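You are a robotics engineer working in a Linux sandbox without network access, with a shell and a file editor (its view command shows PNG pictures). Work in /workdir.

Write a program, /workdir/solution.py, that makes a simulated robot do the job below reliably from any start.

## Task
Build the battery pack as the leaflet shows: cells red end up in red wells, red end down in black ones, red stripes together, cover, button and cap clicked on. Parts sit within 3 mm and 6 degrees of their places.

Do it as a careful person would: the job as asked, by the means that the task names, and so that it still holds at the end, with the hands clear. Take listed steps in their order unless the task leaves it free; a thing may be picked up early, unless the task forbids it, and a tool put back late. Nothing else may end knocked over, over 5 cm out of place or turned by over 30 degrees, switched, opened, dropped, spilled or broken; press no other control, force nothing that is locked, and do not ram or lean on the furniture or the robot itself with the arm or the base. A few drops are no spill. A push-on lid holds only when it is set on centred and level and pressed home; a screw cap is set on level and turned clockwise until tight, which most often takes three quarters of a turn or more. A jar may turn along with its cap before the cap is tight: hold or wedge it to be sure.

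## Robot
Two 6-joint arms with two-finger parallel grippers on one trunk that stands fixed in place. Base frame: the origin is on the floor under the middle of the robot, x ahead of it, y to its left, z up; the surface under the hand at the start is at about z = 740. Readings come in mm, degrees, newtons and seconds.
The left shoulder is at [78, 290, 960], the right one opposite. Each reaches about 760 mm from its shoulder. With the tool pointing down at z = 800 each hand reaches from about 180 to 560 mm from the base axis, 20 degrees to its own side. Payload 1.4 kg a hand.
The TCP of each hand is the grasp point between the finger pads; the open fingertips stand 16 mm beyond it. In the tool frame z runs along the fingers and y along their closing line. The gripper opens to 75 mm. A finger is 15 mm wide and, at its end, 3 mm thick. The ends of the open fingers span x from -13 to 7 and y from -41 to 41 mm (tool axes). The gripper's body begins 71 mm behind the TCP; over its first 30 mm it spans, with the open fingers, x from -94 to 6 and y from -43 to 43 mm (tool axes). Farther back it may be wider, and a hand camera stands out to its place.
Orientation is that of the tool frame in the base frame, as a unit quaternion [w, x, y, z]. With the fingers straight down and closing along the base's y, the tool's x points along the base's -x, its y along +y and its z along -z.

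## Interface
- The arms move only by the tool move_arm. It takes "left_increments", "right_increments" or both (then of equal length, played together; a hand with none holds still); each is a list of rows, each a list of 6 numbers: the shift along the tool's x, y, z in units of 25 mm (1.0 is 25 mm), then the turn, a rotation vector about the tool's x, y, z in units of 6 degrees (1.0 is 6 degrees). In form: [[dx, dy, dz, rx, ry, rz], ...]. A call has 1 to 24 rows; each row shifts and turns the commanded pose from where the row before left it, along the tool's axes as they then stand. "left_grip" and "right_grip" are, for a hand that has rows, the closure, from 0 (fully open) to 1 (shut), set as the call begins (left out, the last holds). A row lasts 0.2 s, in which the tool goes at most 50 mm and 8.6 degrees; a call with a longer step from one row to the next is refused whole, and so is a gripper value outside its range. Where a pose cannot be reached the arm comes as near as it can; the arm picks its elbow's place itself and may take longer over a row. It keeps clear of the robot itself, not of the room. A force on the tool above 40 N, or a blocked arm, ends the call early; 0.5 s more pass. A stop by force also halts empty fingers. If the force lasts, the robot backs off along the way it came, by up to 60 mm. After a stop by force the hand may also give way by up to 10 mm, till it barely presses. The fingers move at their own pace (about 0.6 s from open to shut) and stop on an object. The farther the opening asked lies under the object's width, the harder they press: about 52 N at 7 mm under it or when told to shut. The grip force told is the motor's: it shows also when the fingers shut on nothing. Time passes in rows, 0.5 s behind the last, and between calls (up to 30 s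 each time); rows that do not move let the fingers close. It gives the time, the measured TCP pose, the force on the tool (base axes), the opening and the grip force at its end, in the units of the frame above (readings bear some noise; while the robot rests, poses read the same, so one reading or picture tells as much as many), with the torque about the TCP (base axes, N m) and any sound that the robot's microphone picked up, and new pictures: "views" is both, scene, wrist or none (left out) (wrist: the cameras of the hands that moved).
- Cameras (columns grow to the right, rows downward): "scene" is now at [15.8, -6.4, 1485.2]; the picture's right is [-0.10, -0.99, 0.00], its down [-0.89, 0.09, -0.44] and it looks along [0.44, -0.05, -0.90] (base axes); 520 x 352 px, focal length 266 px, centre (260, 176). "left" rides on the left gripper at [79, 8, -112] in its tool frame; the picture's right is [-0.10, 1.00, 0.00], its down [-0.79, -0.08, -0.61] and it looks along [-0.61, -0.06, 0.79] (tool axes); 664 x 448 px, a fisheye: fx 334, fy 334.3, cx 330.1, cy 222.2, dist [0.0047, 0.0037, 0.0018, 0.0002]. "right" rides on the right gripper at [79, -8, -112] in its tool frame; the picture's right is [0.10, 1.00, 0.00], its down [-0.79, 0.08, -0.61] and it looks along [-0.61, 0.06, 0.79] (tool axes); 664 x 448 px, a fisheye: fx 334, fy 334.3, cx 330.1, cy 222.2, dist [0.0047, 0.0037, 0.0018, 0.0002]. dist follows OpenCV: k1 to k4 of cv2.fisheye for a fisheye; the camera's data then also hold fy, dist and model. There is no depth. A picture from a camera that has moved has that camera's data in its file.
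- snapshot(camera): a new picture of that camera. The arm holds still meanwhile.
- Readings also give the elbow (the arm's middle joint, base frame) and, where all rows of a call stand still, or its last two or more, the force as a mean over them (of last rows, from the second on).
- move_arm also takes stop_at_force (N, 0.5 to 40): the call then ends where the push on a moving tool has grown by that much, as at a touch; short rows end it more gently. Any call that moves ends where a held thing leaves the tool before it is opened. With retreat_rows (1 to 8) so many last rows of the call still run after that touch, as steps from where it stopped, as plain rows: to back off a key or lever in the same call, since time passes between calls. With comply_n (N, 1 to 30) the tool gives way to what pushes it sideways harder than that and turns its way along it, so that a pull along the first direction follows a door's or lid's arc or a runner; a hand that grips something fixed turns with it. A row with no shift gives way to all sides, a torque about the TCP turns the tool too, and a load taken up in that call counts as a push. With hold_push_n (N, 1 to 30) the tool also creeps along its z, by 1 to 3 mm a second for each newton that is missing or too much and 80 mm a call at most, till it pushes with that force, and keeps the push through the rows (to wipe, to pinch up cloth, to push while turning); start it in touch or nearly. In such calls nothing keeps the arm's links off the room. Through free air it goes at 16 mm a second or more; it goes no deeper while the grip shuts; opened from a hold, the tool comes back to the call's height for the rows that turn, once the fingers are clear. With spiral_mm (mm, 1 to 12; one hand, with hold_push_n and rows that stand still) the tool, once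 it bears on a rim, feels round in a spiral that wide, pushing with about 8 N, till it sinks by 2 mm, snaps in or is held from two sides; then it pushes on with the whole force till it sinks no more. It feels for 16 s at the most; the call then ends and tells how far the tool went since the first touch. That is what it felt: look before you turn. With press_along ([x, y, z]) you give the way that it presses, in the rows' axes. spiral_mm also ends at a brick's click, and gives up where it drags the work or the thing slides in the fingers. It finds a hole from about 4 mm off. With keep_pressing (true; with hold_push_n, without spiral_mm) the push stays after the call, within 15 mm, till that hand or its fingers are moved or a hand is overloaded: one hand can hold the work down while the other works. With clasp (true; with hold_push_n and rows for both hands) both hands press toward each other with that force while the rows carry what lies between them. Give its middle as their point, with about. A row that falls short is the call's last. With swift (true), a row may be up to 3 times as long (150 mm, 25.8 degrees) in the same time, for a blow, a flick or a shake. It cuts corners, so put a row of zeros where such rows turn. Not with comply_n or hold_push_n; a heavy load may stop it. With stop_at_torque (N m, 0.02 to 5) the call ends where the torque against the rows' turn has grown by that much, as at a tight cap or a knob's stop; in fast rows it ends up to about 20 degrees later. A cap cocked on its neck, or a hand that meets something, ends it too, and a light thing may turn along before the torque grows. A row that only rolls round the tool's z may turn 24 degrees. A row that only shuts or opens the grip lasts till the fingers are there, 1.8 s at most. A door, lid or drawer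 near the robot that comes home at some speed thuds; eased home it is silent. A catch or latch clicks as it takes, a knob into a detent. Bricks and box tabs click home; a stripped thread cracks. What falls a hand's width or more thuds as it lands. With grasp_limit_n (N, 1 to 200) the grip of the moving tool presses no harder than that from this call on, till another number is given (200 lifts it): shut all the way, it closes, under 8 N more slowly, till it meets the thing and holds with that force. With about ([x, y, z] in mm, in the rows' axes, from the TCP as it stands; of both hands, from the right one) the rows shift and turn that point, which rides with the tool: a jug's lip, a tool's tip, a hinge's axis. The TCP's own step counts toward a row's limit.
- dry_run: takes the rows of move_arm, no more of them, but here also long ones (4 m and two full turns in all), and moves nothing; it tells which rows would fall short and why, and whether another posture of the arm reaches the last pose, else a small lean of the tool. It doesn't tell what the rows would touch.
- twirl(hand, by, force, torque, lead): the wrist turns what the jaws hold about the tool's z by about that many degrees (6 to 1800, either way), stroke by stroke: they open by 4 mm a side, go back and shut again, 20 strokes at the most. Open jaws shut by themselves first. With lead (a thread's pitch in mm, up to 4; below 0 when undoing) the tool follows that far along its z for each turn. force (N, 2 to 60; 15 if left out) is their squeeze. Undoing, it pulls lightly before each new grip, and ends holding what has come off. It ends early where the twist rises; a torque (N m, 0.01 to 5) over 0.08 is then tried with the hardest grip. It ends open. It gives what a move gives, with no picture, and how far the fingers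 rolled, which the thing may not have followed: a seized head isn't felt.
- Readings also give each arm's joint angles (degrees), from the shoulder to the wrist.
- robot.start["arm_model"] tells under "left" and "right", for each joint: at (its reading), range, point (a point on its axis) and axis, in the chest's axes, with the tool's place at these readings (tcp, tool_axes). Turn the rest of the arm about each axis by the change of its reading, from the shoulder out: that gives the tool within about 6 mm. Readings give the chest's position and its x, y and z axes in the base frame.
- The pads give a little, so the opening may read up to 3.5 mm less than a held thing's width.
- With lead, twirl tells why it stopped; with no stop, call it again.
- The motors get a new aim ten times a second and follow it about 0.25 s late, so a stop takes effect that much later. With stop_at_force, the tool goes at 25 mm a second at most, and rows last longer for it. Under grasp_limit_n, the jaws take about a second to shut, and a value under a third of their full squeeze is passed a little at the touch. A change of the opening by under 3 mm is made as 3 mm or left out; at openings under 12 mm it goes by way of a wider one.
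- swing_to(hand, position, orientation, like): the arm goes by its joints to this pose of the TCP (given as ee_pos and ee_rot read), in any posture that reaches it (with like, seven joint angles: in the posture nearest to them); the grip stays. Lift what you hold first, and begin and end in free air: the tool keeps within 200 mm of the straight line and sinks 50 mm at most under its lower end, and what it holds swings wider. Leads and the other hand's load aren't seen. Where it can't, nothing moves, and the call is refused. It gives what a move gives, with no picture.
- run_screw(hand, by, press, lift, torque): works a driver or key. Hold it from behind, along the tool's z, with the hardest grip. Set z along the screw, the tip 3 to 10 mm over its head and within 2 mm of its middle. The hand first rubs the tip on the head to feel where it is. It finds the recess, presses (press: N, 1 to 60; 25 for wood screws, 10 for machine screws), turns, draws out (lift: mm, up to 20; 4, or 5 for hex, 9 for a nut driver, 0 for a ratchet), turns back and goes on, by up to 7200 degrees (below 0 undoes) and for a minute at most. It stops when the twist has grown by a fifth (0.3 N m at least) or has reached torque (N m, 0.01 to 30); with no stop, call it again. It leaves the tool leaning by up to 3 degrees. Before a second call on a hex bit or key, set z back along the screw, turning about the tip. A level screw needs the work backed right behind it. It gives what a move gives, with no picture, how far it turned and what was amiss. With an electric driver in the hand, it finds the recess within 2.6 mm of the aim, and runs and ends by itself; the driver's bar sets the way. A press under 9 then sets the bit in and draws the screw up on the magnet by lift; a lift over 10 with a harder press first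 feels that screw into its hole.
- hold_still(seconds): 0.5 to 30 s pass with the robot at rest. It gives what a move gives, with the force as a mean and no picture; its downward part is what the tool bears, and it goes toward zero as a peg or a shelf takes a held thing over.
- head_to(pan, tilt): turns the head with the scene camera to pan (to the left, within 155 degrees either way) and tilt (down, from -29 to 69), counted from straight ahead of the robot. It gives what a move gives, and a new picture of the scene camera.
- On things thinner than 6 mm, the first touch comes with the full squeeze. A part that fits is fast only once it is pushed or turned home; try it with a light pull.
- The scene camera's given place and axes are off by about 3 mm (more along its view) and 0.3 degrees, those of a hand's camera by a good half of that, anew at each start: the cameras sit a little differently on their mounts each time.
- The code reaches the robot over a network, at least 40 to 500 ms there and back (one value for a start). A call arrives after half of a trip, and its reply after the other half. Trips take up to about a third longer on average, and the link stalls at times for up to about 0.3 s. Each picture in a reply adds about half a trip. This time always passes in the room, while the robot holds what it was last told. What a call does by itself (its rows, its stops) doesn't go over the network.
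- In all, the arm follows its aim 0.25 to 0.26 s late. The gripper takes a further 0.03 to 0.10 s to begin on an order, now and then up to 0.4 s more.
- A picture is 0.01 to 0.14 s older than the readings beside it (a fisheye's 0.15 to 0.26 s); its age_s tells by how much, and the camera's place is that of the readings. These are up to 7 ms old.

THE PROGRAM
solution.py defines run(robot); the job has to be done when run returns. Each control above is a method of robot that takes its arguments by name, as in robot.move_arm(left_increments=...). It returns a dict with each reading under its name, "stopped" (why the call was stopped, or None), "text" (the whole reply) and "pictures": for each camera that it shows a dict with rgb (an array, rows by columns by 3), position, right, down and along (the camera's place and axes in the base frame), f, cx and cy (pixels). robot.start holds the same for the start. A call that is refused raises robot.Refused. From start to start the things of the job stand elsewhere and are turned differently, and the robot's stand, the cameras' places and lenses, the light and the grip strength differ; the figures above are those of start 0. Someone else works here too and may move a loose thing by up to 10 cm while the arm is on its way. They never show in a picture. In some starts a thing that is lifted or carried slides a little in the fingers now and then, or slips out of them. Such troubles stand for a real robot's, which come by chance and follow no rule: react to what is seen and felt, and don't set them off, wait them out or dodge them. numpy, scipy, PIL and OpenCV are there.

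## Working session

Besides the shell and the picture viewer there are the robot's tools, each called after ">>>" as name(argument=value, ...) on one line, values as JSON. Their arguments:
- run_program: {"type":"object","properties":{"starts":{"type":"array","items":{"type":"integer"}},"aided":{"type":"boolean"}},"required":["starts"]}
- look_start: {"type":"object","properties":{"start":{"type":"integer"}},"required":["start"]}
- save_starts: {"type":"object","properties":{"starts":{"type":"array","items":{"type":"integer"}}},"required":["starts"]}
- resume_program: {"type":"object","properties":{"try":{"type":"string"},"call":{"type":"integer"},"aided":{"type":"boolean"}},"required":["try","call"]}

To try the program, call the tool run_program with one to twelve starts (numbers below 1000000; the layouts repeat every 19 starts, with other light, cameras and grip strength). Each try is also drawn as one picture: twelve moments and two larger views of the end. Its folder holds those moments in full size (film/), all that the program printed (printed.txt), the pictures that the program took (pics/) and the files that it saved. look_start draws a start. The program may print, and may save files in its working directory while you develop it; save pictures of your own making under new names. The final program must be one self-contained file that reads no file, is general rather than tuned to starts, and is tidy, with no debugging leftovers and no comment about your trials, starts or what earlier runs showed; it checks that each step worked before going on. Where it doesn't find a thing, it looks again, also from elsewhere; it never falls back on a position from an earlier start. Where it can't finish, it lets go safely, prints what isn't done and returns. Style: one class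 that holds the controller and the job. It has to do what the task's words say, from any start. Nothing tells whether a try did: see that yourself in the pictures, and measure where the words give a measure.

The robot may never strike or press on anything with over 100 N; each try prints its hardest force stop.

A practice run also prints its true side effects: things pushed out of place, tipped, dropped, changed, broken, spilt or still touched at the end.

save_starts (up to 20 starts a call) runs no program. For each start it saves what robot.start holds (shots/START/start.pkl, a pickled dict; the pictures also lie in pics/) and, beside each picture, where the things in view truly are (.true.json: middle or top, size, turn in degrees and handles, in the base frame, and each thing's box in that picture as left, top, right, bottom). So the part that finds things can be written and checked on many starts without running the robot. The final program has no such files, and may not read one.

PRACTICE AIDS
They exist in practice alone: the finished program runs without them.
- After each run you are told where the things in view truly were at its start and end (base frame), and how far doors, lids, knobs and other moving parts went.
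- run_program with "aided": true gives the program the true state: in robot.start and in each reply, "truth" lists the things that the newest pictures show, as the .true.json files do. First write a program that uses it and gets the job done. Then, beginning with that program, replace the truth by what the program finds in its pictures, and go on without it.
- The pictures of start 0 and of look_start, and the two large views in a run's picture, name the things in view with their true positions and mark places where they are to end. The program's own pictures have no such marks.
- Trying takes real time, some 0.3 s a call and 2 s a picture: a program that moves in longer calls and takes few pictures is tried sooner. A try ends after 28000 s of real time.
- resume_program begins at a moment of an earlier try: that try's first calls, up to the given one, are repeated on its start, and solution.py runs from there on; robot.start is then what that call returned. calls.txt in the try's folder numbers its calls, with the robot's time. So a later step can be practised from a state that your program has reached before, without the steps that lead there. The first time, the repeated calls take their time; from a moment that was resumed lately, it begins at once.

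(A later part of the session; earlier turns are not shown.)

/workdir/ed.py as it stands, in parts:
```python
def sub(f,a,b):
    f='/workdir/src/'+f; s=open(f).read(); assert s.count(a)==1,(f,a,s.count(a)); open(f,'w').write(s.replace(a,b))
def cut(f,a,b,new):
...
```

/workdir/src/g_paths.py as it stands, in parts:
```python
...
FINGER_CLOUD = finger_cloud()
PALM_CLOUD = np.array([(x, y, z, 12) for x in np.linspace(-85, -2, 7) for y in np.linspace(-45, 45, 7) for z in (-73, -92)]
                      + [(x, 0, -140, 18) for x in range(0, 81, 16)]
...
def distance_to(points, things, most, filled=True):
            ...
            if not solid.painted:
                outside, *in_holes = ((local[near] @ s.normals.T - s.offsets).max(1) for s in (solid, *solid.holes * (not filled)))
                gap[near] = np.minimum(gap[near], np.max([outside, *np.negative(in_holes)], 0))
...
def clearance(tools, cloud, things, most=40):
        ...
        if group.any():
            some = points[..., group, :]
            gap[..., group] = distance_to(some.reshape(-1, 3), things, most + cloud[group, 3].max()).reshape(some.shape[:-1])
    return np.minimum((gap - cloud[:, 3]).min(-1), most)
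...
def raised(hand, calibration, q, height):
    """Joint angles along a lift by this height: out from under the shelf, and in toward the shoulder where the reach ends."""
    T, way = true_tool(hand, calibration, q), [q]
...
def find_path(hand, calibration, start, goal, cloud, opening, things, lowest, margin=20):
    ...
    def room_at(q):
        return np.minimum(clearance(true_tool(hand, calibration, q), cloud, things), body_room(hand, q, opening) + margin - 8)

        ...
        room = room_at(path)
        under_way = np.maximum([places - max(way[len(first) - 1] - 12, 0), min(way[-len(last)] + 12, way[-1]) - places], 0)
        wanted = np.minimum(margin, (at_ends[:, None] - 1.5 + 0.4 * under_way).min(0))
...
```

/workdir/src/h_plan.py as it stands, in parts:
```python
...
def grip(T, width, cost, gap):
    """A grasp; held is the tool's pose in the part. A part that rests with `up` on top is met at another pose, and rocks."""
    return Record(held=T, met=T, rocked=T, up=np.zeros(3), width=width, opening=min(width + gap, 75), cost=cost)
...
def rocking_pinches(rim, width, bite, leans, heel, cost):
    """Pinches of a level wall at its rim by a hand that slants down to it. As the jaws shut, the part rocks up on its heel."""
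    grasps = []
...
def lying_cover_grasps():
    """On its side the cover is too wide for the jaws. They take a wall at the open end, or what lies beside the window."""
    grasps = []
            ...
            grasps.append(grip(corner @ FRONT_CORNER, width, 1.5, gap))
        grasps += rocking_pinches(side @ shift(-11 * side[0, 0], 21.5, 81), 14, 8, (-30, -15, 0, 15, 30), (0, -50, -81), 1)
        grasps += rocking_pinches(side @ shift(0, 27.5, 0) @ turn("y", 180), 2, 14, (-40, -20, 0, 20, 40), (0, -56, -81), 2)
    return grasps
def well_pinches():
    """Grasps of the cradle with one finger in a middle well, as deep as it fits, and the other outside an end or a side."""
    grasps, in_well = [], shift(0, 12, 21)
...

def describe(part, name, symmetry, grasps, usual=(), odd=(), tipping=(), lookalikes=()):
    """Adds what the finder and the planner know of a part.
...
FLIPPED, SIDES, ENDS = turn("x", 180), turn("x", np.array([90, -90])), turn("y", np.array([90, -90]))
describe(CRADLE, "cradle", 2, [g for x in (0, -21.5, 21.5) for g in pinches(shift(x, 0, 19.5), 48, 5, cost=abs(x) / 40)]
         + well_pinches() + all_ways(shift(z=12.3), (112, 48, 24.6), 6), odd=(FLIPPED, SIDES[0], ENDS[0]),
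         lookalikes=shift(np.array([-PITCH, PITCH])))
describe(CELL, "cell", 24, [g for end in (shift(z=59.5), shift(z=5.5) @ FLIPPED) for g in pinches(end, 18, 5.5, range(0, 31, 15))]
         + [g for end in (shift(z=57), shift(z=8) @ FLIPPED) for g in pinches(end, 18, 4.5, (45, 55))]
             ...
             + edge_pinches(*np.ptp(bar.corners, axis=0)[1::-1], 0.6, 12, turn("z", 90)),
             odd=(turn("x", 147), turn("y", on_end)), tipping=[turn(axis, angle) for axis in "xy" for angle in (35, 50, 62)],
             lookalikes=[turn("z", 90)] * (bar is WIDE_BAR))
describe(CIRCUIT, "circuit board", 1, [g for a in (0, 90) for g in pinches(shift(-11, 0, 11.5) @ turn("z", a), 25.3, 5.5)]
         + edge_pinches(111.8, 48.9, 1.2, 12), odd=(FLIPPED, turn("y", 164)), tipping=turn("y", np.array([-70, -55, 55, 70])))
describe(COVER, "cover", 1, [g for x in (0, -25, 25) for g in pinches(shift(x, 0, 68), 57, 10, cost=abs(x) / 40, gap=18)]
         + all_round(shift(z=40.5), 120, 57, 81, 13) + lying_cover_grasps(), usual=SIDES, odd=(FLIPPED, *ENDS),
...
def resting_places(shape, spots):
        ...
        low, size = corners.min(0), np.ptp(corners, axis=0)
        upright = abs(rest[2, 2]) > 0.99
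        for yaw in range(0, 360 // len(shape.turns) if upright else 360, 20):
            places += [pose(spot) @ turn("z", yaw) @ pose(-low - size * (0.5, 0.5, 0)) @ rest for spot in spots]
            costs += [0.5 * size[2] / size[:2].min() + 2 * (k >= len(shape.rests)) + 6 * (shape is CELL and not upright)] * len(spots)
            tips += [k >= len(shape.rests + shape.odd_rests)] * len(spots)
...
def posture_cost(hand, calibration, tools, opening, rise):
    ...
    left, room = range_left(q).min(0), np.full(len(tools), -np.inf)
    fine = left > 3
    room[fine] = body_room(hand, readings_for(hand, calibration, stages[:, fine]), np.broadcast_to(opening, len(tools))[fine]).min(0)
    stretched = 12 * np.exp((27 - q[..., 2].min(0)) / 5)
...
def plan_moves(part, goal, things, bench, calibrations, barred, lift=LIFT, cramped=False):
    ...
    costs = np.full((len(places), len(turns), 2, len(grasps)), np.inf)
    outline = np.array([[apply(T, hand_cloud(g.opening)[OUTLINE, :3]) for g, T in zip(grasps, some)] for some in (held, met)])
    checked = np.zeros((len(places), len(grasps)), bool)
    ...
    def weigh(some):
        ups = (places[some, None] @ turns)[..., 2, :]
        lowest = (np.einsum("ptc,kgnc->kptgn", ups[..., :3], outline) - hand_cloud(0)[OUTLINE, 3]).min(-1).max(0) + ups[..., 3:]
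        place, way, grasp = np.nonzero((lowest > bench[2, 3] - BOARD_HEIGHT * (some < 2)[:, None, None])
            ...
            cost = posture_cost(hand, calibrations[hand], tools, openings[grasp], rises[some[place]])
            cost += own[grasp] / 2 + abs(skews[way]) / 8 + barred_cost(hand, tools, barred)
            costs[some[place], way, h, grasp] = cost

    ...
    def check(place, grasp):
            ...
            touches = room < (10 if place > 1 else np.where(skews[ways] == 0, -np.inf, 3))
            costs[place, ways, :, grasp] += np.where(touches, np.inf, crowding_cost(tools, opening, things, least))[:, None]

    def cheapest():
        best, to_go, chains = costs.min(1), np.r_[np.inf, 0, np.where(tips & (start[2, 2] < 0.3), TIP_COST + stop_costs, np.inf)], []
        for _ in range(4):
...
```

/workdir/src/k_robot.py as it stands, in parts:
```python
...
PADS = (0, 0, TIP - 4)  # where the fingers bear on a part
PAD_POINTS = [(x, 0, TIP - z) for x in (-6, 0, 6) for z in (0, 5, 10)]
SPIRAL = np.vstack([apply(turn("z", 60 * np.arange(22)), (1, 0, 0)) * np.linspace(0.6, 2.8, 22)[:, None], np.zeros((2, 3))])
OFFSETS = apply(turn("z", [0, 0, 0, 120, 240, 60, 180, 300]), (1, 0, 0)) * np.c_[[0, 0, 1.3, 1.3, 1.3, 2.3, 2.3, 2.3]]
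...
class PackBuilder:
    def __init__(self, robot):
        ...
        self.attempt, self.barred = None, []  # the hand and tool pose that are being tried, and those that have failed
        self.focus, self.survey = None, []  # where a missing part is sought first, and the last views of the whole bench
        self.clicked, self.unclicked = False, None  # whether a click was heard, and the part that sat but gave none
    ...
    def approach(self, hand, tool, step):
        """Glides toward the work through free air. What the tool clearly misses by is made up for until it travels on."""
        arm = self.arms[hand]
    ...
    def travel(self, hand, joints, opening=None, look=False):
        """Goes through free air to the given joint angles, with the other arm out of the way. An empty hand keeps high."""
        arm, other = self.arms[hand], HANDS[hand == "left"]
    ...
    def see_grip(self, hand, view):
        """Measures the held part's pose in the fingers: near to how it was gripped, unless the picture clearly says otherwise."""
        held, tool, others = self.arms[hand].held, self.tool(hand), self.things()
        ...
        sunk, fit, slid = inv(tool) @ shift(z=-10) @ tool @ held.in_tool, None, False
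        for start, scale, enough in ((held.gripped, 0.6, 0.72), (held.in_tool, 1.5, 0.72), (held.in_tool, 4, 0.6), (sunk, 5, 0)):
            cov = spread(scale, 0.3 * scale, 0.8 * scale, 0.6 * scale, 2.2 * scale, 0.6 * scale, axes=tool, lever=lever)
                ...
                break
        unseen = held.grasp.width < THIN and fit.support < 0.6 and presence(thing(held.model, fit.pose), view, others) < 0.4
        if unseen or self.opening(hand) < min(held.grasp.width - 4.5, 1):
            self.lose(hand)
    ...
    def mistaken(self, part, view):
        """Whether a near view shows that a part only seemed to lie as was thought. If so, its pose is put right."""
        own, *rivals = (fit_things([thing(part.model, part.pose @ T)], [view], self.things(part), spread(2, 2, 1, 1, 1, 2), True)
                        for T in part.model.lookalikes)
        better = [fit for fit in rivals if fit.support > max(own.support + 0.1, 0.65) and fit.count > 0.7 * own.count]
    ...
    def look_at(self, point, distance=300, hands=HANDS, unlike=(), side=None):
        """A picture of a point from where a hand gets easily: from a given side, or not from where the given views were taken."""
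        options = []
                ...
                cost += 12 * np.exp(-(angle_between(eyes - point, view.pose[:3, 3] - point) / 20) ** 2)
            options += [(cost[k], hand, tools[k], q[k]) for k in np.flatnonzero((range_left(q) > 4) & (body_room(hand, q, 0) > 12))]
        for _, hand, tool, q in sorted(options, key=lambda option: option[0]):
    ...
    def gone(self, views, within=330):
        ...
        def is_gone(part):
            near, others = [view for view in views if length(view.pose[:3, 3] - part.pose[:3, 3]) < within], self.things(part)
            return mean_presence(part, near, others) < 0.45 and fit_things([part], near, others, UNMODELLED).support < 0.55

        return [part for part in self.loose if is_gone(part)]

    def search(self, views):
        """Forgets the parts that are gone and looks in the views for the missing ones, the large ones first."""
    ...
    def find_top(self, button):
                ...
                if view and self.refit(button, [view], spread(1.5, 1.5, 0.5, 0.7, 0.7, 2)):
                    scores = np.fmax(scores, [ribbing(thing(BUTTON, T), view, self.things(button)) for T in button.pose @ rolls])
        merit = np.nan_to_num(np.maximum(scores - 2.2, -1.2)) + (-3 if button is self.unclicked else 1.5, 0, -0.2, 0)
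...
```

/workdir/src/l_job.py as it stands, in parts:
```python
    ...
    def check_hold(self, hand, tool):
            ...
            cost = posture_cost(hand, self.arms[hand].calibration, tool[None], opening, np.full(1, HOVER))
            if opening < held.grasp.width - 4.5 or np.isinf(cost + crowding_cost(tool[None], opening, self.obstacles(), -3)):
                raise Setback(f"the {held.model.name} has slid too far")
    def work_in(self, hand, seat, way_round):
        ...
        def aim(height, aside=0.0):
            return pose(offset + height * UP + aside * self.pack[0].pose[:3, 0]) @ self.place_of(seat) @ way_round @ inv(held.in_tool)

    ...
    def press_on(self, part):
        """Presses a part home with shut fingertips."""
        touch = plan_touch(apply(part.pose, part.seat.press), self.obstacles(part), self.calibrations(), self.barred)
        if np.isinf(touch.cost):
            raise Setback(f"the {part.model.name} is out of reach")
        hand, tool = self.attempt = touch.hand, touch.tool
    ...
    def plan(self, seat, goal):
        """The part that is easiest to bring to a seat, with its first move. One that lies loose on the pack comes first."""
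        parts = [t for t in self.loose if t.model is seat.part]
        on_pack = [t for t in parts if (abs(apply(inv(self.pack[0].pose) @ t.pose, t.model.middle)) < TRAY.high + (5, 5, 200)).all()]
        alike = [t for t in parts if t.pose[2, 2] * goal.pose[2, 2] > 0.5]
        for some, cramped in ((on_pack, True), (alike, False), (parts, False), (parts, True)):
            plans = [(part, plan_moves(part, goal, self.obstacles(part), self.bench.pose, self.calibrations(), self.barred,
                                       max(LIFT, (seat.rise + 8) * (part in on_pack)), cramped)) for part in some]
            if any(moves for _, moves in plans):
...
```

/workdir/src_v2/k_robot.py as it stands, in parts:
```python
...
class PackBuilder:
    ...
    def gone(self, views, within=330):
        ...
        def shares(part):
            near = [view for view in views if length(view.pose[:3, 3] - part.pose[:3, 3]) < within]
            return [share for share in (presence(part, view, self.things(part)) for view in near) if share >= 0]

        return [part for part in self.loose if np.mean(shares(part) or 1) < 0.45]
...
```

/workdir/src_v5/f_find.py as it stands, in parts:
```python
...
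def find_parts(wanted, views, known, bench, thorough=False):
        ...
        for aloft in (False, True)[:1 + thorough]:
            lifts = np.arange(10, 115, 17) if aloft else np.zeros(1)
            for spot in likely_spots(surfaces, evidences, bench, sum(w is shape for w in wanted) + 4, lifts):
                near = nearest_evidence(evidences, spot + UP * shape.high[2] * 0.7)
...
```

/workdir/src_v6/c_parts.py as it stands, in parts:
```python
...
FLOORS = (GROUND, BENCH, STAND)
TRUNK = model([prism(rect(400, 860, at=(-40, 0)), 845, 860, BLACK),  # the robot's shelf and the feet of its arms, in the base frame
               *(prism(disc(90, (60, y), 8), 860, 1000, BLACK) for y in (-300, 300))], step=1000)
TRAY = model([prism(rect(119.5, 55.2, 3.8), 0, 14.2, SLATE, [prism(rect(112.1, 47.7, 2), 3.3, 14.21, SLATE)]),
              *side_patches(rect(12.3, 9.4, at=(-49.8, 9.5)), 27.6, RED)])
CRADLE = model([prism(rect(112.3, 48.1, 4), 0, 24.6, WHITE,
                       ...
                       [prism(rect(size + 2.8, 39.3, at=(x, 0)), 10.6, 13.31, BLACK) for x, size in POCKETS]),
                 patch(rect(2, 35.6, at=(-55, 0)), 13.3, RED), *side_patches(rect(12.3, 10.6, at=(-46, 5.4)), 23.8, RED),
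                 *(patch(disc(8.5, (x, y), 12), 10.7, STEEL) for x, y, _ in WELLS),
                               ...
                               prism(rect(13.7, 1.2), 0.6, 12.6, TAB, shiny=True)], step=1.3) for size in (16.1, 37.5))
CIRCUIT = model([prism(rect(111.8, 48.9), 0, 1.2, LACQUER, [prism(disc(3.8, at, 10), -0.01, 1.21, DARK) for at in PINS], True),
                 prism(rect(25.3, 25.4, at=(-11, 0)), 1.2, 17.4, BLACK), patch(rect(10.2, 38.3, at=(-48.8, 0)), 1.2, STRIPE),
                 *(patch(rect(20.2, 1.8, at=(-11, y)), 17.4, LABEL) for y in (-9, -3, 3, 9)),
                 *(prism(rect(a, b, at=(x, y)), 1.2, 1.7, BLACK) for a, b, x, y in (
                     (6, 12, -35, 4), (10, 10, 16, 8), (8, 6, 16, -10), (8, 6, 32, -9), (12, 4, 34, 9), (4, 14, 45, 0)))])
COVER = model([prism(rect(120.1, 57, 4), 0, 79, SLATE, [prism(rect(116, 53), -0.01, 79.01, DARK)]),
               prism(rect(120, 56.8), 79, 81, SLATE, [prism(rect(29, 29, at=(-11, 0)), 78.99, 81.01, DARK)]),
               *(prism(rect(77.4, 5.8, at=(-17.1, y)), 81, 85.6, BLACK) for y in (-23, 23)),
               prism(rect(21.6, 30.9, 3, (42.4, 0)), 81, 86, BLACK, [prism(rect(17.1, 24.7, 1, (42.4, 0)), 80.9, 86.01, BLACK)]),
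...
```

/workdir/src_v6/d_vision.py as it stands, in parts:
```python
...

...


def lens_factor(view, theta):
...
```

```bash
cd /workdir && cp solution.py v/before.py && cat > v/wrap.py <<'E'
from ed import *
def brk(f,line_part,at,indent):
    """break the one line containing line_part before the text `at`"""
    p='/workdir/src/'+f; L=open(p).read().split('\n'); k=[i for i,l in enumerate(L) if line_part in l and len(l)>120]; assert len(k)==1,(f,line_part,k)
    l=L[k[0]]; assert l.count(at)==1,(l,at); i=l.index(at)
    if isinstance(indent,str): indent=l.index(indent)
    L[k[0]]=l[:i].rstrip()+'\n'+' '*indent+l[i:]; open(p,'w').write('\n'.join(L))
f='c_parts.py'
sub(f,"TRUNK = model([prism(rect(400, 860, at=(-40, 0)), 845, 860, BLACK),  # the robot's shelf and the feet of its arms, in the base frame","TRUNK = model([prism(rect(400, 860, at=(-40, 0)), 845, 860, BLACK),  # the robot's shelf and arm feet, in the base frame")
brk(f,"patch(rect(2, 35.6","*side_patches",17)
brk(f,"CIRCUIT = model","[prism(disc(3.8",23)
brk(f,"prism(rect(25.3, 25.4","patch(rect(10.2",17)
sub(f,"(8, 6, 32, -9), (12, 4, 34, 9), (4, 14, 45, 0)))])","(8, 6, 32, -9), (12, 4, 34, 9),\n                     (4, 14, 45, 0)))])")
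brk(f,"prism(rect(21.6","[prism(rect(17.1",21)
f='d_vision.py'
brk(f,"parts.append((apply","np.full(len(k), index)","apply(thing")
brk(f,"return fit_twist(lambda","view.pose, cov","lambda")
cut(f,"    given = Rotation","    fisheye =",'''    if camera_pose is None:
        axes = Rotation.from_matrix(np.array([picture["right"], picture["down"], picture["along"]]).T)
        camera_pose = pose(picture["position"], axes.as_matrix())
''')
sub(f,"np.uint8), given=given,\n                  pose=given if camera_pose is None else camera_pose, gain=","np.uint8), pose=camera_pose, gain=")
sub(f,"- PIXEL_OFFSET[fisheye],","- (0.0 if fisheye else 0.5),")
sub(f,"PIXEL_OFFSET = {True: 0.0, False: 0.5}\n\n\n","")
f='e_arm.py'
sub(f,"        weighted = np.swapaxes(J, 1, 2) @ weight / np.maximum(1, surprise / max(20, 3 * np.median(surprise)))[:, None, None]\n","        distrust = np.maximum(1, surprise / max(20, 3 * np.median(surprise)))\n        weighted = np.swapaxes(J, 1, 2) @ weight / distrust[:, None, None]\n")
sub(f,'''        calibration = calibration + cov @ (np.einsum("nij,nj->i", weighted, miss) + prior @ (UNCALIBRATED - calibration))''','''        pull = np.einsum("nij,nj->i", weighted, miss) + prior @ (UNCALIBRATED - calibration)
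        calibration = calibration + cov @ pull''')
f='f_find.py'
brk(f,"return fit_things([thing(BENCH","spread(8, 8","[thing(BENCH")
sub(f,"A camera's pose from things whose poses are known; while the arm is little known, the search starts from many guesses.","A camera's pose from things whose poses are known; while in much doubt, the search starts from many guesses.")
sub(f,"    glare = np.clip((change * to_white).sum(-1) / (to_white ** 2).sum(-1), 0, np.where(shiny, np.float32(1), np.float32(0.3)))","    most = np.where(shiny, np.float32(1), np.float32(0.3))\n    glare = np.clip((change * to_white).sum(-1) / (to_white ** 2).sum(-1), 0, most)")
sub(f,"The share of a part's pixels that look more like it than like a rival or what is behind; nan if too few can tell.","The share of a part's pixels that look more like it than a rival or what is behind; nan if too few can tell.")
sub(f,"    pixels = np.stack(np.meshgrid(*np.linspace(corners.min(0), corners.max(0), 45 if rival else 30).T), -1).reshape(-1, 2)","    ticks = np.linspace(corners.min(0), corners.max(0), 45 if rival else 30).T\n    pixels = np.stack(np.meshgrid(*ticks), -1).reshape(-1, 2)")
sub(f,"    depth = np.where(in_picture(view, np.indices((height, width)).transpose(1, 2, 0)[..., ::-1] * 2), near[0][..., 5], 0)","    inside = in_picture(view, np.indices((height, width)).transpose(1, 2, 0)[..., ::-1] * 2)\n    depth = np.where(inside, near[0][..., 5], 0)")
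sub(f,"    return values[..., :3], values[..., 3], length(points - evidence.view.pose[:3, 3]) < sample(evidence.depth, pixels) + 7","    in_sight = length(points - evidence.view.pose[:3, 3]) < sample(evidence.depth, pixels) + 7\n    return values[..., :3], values[..., 3], in_sight")
sub(f,"        twists = rng.standard_normal((count, 6)) * [reach * shrink, reach * shrink, 4 * free, 9 * free, 9 * free, 20 * shrink]","        sigmas = [reach * shrink, reach * shrink, 4 * free, 9 * free, 9 * free, 20 * shrink]\n        twists = rng.standard_normal((count, 6)) * sigmas")
brk(f,"return thing(shape, best[0]","views=[","shape, best")
brk(f,"or length(apply(s.pose","for s, t in",15)
sub(f,"    T = moved(free.pose @ pose(shape.middle), np.r_[0, 0, 0, unit(np.cross(top, UP)) * angle_between(top, UP)]) @ pose(-shape.middle)","    tilt = angle_between(top, UP)\n    T = moved(free.pose @ pose(shape.middle), np.r_[0, 0, 0, unit(np.cross(top, UP)) * tilt]) @ pose(-shape.middle)")
sub(f,"    return level if level.support > free.support - 0.04 and angle_between(top, UP) < 8 or level.support > free.support else free","    return level if level.support > free.support - 0.04 * (tilt < 8) else free")
sub(f,"            spots = likely_spots(surfaces, evidences, bench, count + 4, np.arange(10, 115, 17) if aloft else np.zeros(1))","            lifts = np.arange(10, 115, 17) if aloft else np.zeros(1)\n            spots = likely_spots(surfaces, evidences, bench, count + 4, lifts)")
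sub(f,"How strongly ribs show along the button's top, in percent of its brightness; nan unless the view looks across them.","How strongly ribs show on the button's top, in percent of its brightness; nan unless seen across them.")
sub(f,'''    clear = np.convolve(np.pad(hidden.reshape(-1, len(across)).any(0), 5, constant_values=True), np.ones(11), "valid") == 0''','''    hidden = np.pad(hidden.reshape(-1, len(across)).any(0), 5, constant_values=True)
    clear = np.convolve(hidden, np.ones(11), "valid") == 0''')
f='g_paths.py'
brk(f,"PALM_CLOUD = np","for z in",23)
sub(f,"                outside, *in_holes = ((local[near] @ s.normals.T - s.offsets).max(1) for s in (solid, *solid.holes * (not filled)))","                pieces = (solid,) if filled else (solid, *solid.holes)\n                outside, *in_holes = ((local[near] @ s.normals.T - s.offsets).max(1) for s in pieces)")
sub(f,"            some = points[..., group, :]\n            gap[..., group] = distance_to(some.reshape(-1, 3), things, most + cloud[group, 3].max()).reshape(some.shape[:-1])","            some, limit = points[..., group, :], most + cloud[group, 3].max()\n            gap[..., group] = distance_to(some.reshape(-1, 3), things, limit).reshape(some.shape[:-1])")
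sub(f,"Joint angles along a lift by this height: out from under the shelf, and in toward the shoulder where the reach ends.","Joint angles along a lift: out from under the shelf, and in toward the shoulder where the reach ends.")
brk(f,"return np.minimum(clearance(true_tool","body_room(hand, q, opening) + margin","clearance(true")
sub(f,"        under_way = np.maximum([places - max(way[len(first) - 1] - 12, 0), min(way[-len(last)] + 12, way[-1]) - places], 0)","        risen, sinking = max(way[len(first) - 1] - 12, 0), min(way[-len(last)] + 12, way[-1])\n        under_way = np.maximum([places - risen, sinking - places], 0)")
f='h_plan.py'
sub(f,"A grasp; held is the tool's pose in the part. A part that rests with `up` on top is met at another pose, and rocks.","A grasp; held is the tool's pose in the part. One that rests with `up` on top is met otherwise, and rocks.")
sub(f,"Pinches of a level wall at its rim by a hand that slants down to it. As the jaws shut, the part rocks up on its heel.","Slanting pinches of a level wall at its rim. As the jaws shut, the part rocks up on its heel.")
sub(f,"On its side the cover is too wide for the jaws. They take a wall at the open end, or what lies beside the window.","On its side the cover is too wide for the jaws. They take a wall at the open end, or the window's rim.")
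sub(f,'''        grasps += rocking_pinches(side @ shift(-11 * side[0, 0], 21.5, 81), 14, 8, (-30, -15, 0, 15, 30), (0, -50, -81), 1)
        grasps += rocking_pinches(side @ shift(0, 27.5, 0) @ turn("y", 180), 2, 14, (-40, -20, 0, 20, 40), (0, -56, -81), 2)''','''        window, open_end = side @ shift(-11 * side[0, 0], 21.5, 81), side @ shift(0, 27.5, 0) @ turn("y", 180)
        grasps += rocking_pinches(window, 14, 8, (-30, -15, 0, 15, 30), (0, -50, -81), 1)
        grasps += rocking_pinches(open_end, 2, 14, (-40, -20, 0, 20, 40), (0, -56, -81), 2)''')
sub(f,"Grasps of the cradle with one finger in a middle well, as deep as it fits, and the other outside an end or a side.","Grasps of the cradle with one finger in a well, as deep as it fits, and the other outside an end or a side.")
brk(f,'describe(CELL',"[g for end",9)
brk(f,'odd=(turn("x", 147)',"tipping=",13)
brk(f,'describe(CIRCUIT',"[g for a",9)
brk(f,'+ edge_pinches(111.8',"tipping=",9)
brk(f,'describe(COVER',"[g for x",9)
sub(f,"            costs += [0.5 * size[2] / size[:2].min() + 2 * (k >= len(shape.rests)) + 6 * (shape is CELL and not upright)] * len(spots)","            costs += [cost] * len(spots)")
sub(f,"        upright = abs(rest[2, 2]) > 0.99\n","        upright = abs(rest[2, 2]) > 0.99\n        cost = 0.5 * size[2] / size[:2].min() + 2 * (k >= len(shape.rests)) + 6 * (shape is CELL and not upright)\n")
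sub(f,"    fine = left > 3\n    room[fine] = body_room(hand, readings_for(hand, calibration, stages[:, fine]), np.broadcast_to(opening, len(tools))[fine]).min(0)","    fine, openings = left > 3, np.broadcast_to(opening, len(tools))\n    room[fine] = body_room(hand, readings_for(hand, calibration, stages[:, fine]), openings[fine]).min(0)")
brk(f,"outline = np.array","for some in","[apply(T")
sub(f,'''        lowest = (np.einsum("ptc,kgnc->kptgn", ups[..., :3], outline) - hand_cloud(0)[OUTLINE, 3]).min(-1).max(0) + ups[..., 3:]''','''        heights = np.einsum("ptc,kgnc->kptgn", ups[..., :3], outline) - hand_cloud(0)[OUTLINE, 3]
        lowest = heights.min(-1).max(0) + ups[..., 3:]''')
sub(f,"            costs[place, ways, :, grasp] += np.where(touches, np.inf, crowding_cost(tools, opening, things, least))[:, None]","            crowding = crowding_cost(tools, opening, things, least)\n            costs[place, ways, :, grasp] += np.where(touches, np.inf, crowding)[:, None]")
sub(f,"        best, to_go, chains = costs.min(1), np.r_[np.inf, 0, np.where(tips & (start[2, 2] < 0.3), TIP_COST + stop_costs, np.inf)], []","        best, chains = costs.min(1), []\n        to_go = np.r_[np.inf, 0, np.where(tips & (start[2, 2] < 0.3), TIP_COST + stop_costs, np.inf)]")
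sub(f," + barred_cost(hand, tools, barred)\n                     for hand in HANDS]","\n                     + barred_cost(hand, tools, barred) for hand in HANDS]")
f='k_robot.py'
brk(f,"SPIRAL = ","np.zeros((2, 3))","apply(turn")
sub(f,"# where a missing part is sought first, and the last views of the whole bench","# where a missing part is sought first, and the last views of the bench")
sub(f,"Glides toward the work through free air. What the tool clearly misses by is made up for until it travels on.","Glides toward the work through free air. A clear miss is made up for until the tool travels on.")
sub(f,"Goes through free air to the given joint angles, with the other arm out of the way. An empty hand keeps high.","Goes through free air to the given joint angles, with the other arm aside. An empty hand keeps high.")
sub(f,"Measures the held part's pose in the fingers: near to how it was gripped, unless the picture clearly says otherwise.","Measures the held part's pose in the fingers: as it was gripped, unless the picture clearly differs.")
brk(f,"for start, scale, enough","(held.in_tool, 4","(held.gripped")
sub(f,"        unseen = held.grasp.width < THIN and fit.support < 0.6 and presence(thing(held.model, fit.pose), view, others) < 0.4\n","        doubtful = held.grasp.width < THIN and fit.support < 0.6\n        unseen = doubtful and presence(thing(held.model, fit.pose), view, others) < 0.4\n")
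sub(f,"        own, *rivals = (fit_things([thing(part.model, part.pose @ T)], [view], self.things(part), spread(2, 2, 1, 1, 1, 2), True)\n","        cov = spread(2, 2, 1, 1, 1, 2)\n        own, *rivals = (fit_things([thing(part.model, part.pose @ T)], [view], self.things(part), cov, True)\n")
sub(f,"A picture of a point from where a hand gets easily: from a given side, or not from where the given views were taken.","A picture of a point from where a hand gets easily: from a given side, or unlike the given views.")
sub(f,"            options += [(cost[k], hand, tools[k], q[k]) for k in np.flatnonzero((range_left(q) > 4) & (body_room(hand, q, 0) > 12))]","            reached = (range_left(q) > 4) & (body_room(hand, q, 0) > 12)\n            options += [(cost[k], hand, tools[k], q[k]) for k in np.flatnonzero(reached)]")
cut(f,"            near, others = [view","\n\n        return [part",'''            near = [view for view in views if length(view.pose[:3, 3] - part.pose[:3, 3]) < within]
            return (mean_presence(part, near, self.things(part)) < 0.45
                    and fit_things([part], near, self.things(part), UNMODELLED).support < 0.55)''')
sub(f,"                    scores = np.fmax(scores, [ribbing(thing(BUTTON, T), view, self.things(button)) for T in button.pose @ rolls])","                    ribs = [ribbing(thing(BUTTON, T), view, self.things(button)) for T in button.pose @ rolls]\n                    scores = np.fmax(scores, ribs)")
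f='l_job.py'
sub(f,"            if opening < held.grasp.width - 4.5 or np.isinf(cost + crowding_cost(tool[None], opening, self.obstacles(), -3)):","            cost += crowding_cost(tool[None], opening, self.obstacles(), -3)\n            if opening < held.grasp.width - 4.5 or np.isinf(cost):")
sub(f,"            return pose(offset + height * UP + aside * self.pack[0].pose[:3, 0]) @ self.place_of(seat) @ way_round @ inv(held.in_tool)","            away = pose(offset + height * UP + aside * self.pack[0].pose[:3, 0])\n            return away @ self.place_of(seat) @ way_round @ inv(held.in_tool)")
sub(f,"The part that is easiest to bring to a seat, with its first move. One that lies loose on the pack comes first.","The part that is easiest to bring to a seat, with its first move. One loose on the pack comes first.")
sub(f,"        on_pack = [t for t in parts if (abs(apply(inv(self.pack[0].pose) @ t.pose, t.model.middle)) < TRAY.high + (5, 5, 200)).all()]","        to_pack, bounds = inv(self.pack[0].pose), TRAY.high + (5, 5, 200)\n        on_pack = [t for t in parts if (abs(apply(to_pack @ t.pose, t.model.middle)) < bounds).all()]")
sub(f,"self.calibrations(), self.barred,\n                                       max(LIFT, (seat.rise + 8) * (part in on_pack)), cramped)) for part in some]","self.calibrations(),\n                                       self.barred, max(LIFT, (seat.rise + 8) * (part in on_pack)), cramped))\n                     for part in some]")
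E
cp -r src v/src_prewrap; PYTHONPATH=. python v/wrap.py && ./build.sh && awk 'length>120 {print FILENAME":"FNR":"length": "$0}' src/*.py; grep -n "given" *.py dev/*.py | grep -v "^solution" | head
```

```text
2069 solution.py
meas.py:13:        w.blockers=[Record(model=fing,pose=w.pose@inv(w.given)@pose(v['tp'],v['tR']))]; V.append(w)
```

```bash
cd /workdir && ./ex.sh 27 78 366 384 "  look" | cut -c1-160; ./build.sh dev/log.py dev/full.py
```

```text
366 glide miss [0.9 0.3 -0.3] F [-1 0 1]
366 refit BUTTON 0.90/118/0.97 [-0.3 -0.2 0.3 0.1 0. 0.1] 
367 glide miss [0.2 0.7 -0.6] F [-1 0 0]
368 jaws 0.0 -> 14.7, 55 N
369 glide miss [-0.9 -0.9 0. ] F [0 0 0]
369 INSERT 17
370 refit COVER 0.78/687/0.98 [0.2 0.1 -0. -0.1 -0.1 0.7] 
371 glide miss [-0.1 -0.5 -1. ] F [1 2 0]
371 refit COVER 0.82/672/0.97 [-0. -0. 0.1 -0. -0.1 0.2] 
372 glide miss [1.9 -0.3 6.7] F [1 1 2]
372 lower False height 4.4 off [0.8 1.9]
373 push 4 N moved [-3.1 1. -3.2 0.2 0.9 0.2] F [1 1 1]
374 glide miss [-0.5 0.9 4.1] F [-1 -1 1]
374 lower True height 1.0 off [-0.3 1.3]
375 push 15 N moved [-1.2 1. -0.6 -0. -0.1 0.1] F [-4 -4 2]
376 push 24 N moved [0.7 -1.6 -0.1 0. -0. -0.1] F [-4 -4 1]
377 STOPPED move_arm stopped in row 11 (right hand): the arm was blocked (hand on something outside); the commanded pose is now the me
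378 push 30 N moved [2.2 -0.6 1.7 0.2 -0.5 0.1] F [-2 -2 -1]
380 jaws 24.1 -> 24.9, 0 N
381 glide miss [0.1 0.2 -0.7] F [1 1 1]
381 refit COVER 0.83/658/0.97 [-0.1 -0.1 0.1 -0. -0. -0.1] 
381 refit BUTTON 0.74/122/0.92 [-0.2 0. 1. -0.3 -0.4 -0.2] 
381 sits True [-0.1 0.2 1. -0.3 -0.4 -0.1] pack [nan nan nan nan nan nan nan nan nan nan nan nan nan nan nan nan nan 97.]
381 PRESS ON
384 glide miss [4.3 1.3 3.7] F [2 0 2]
2186 solution.py
```

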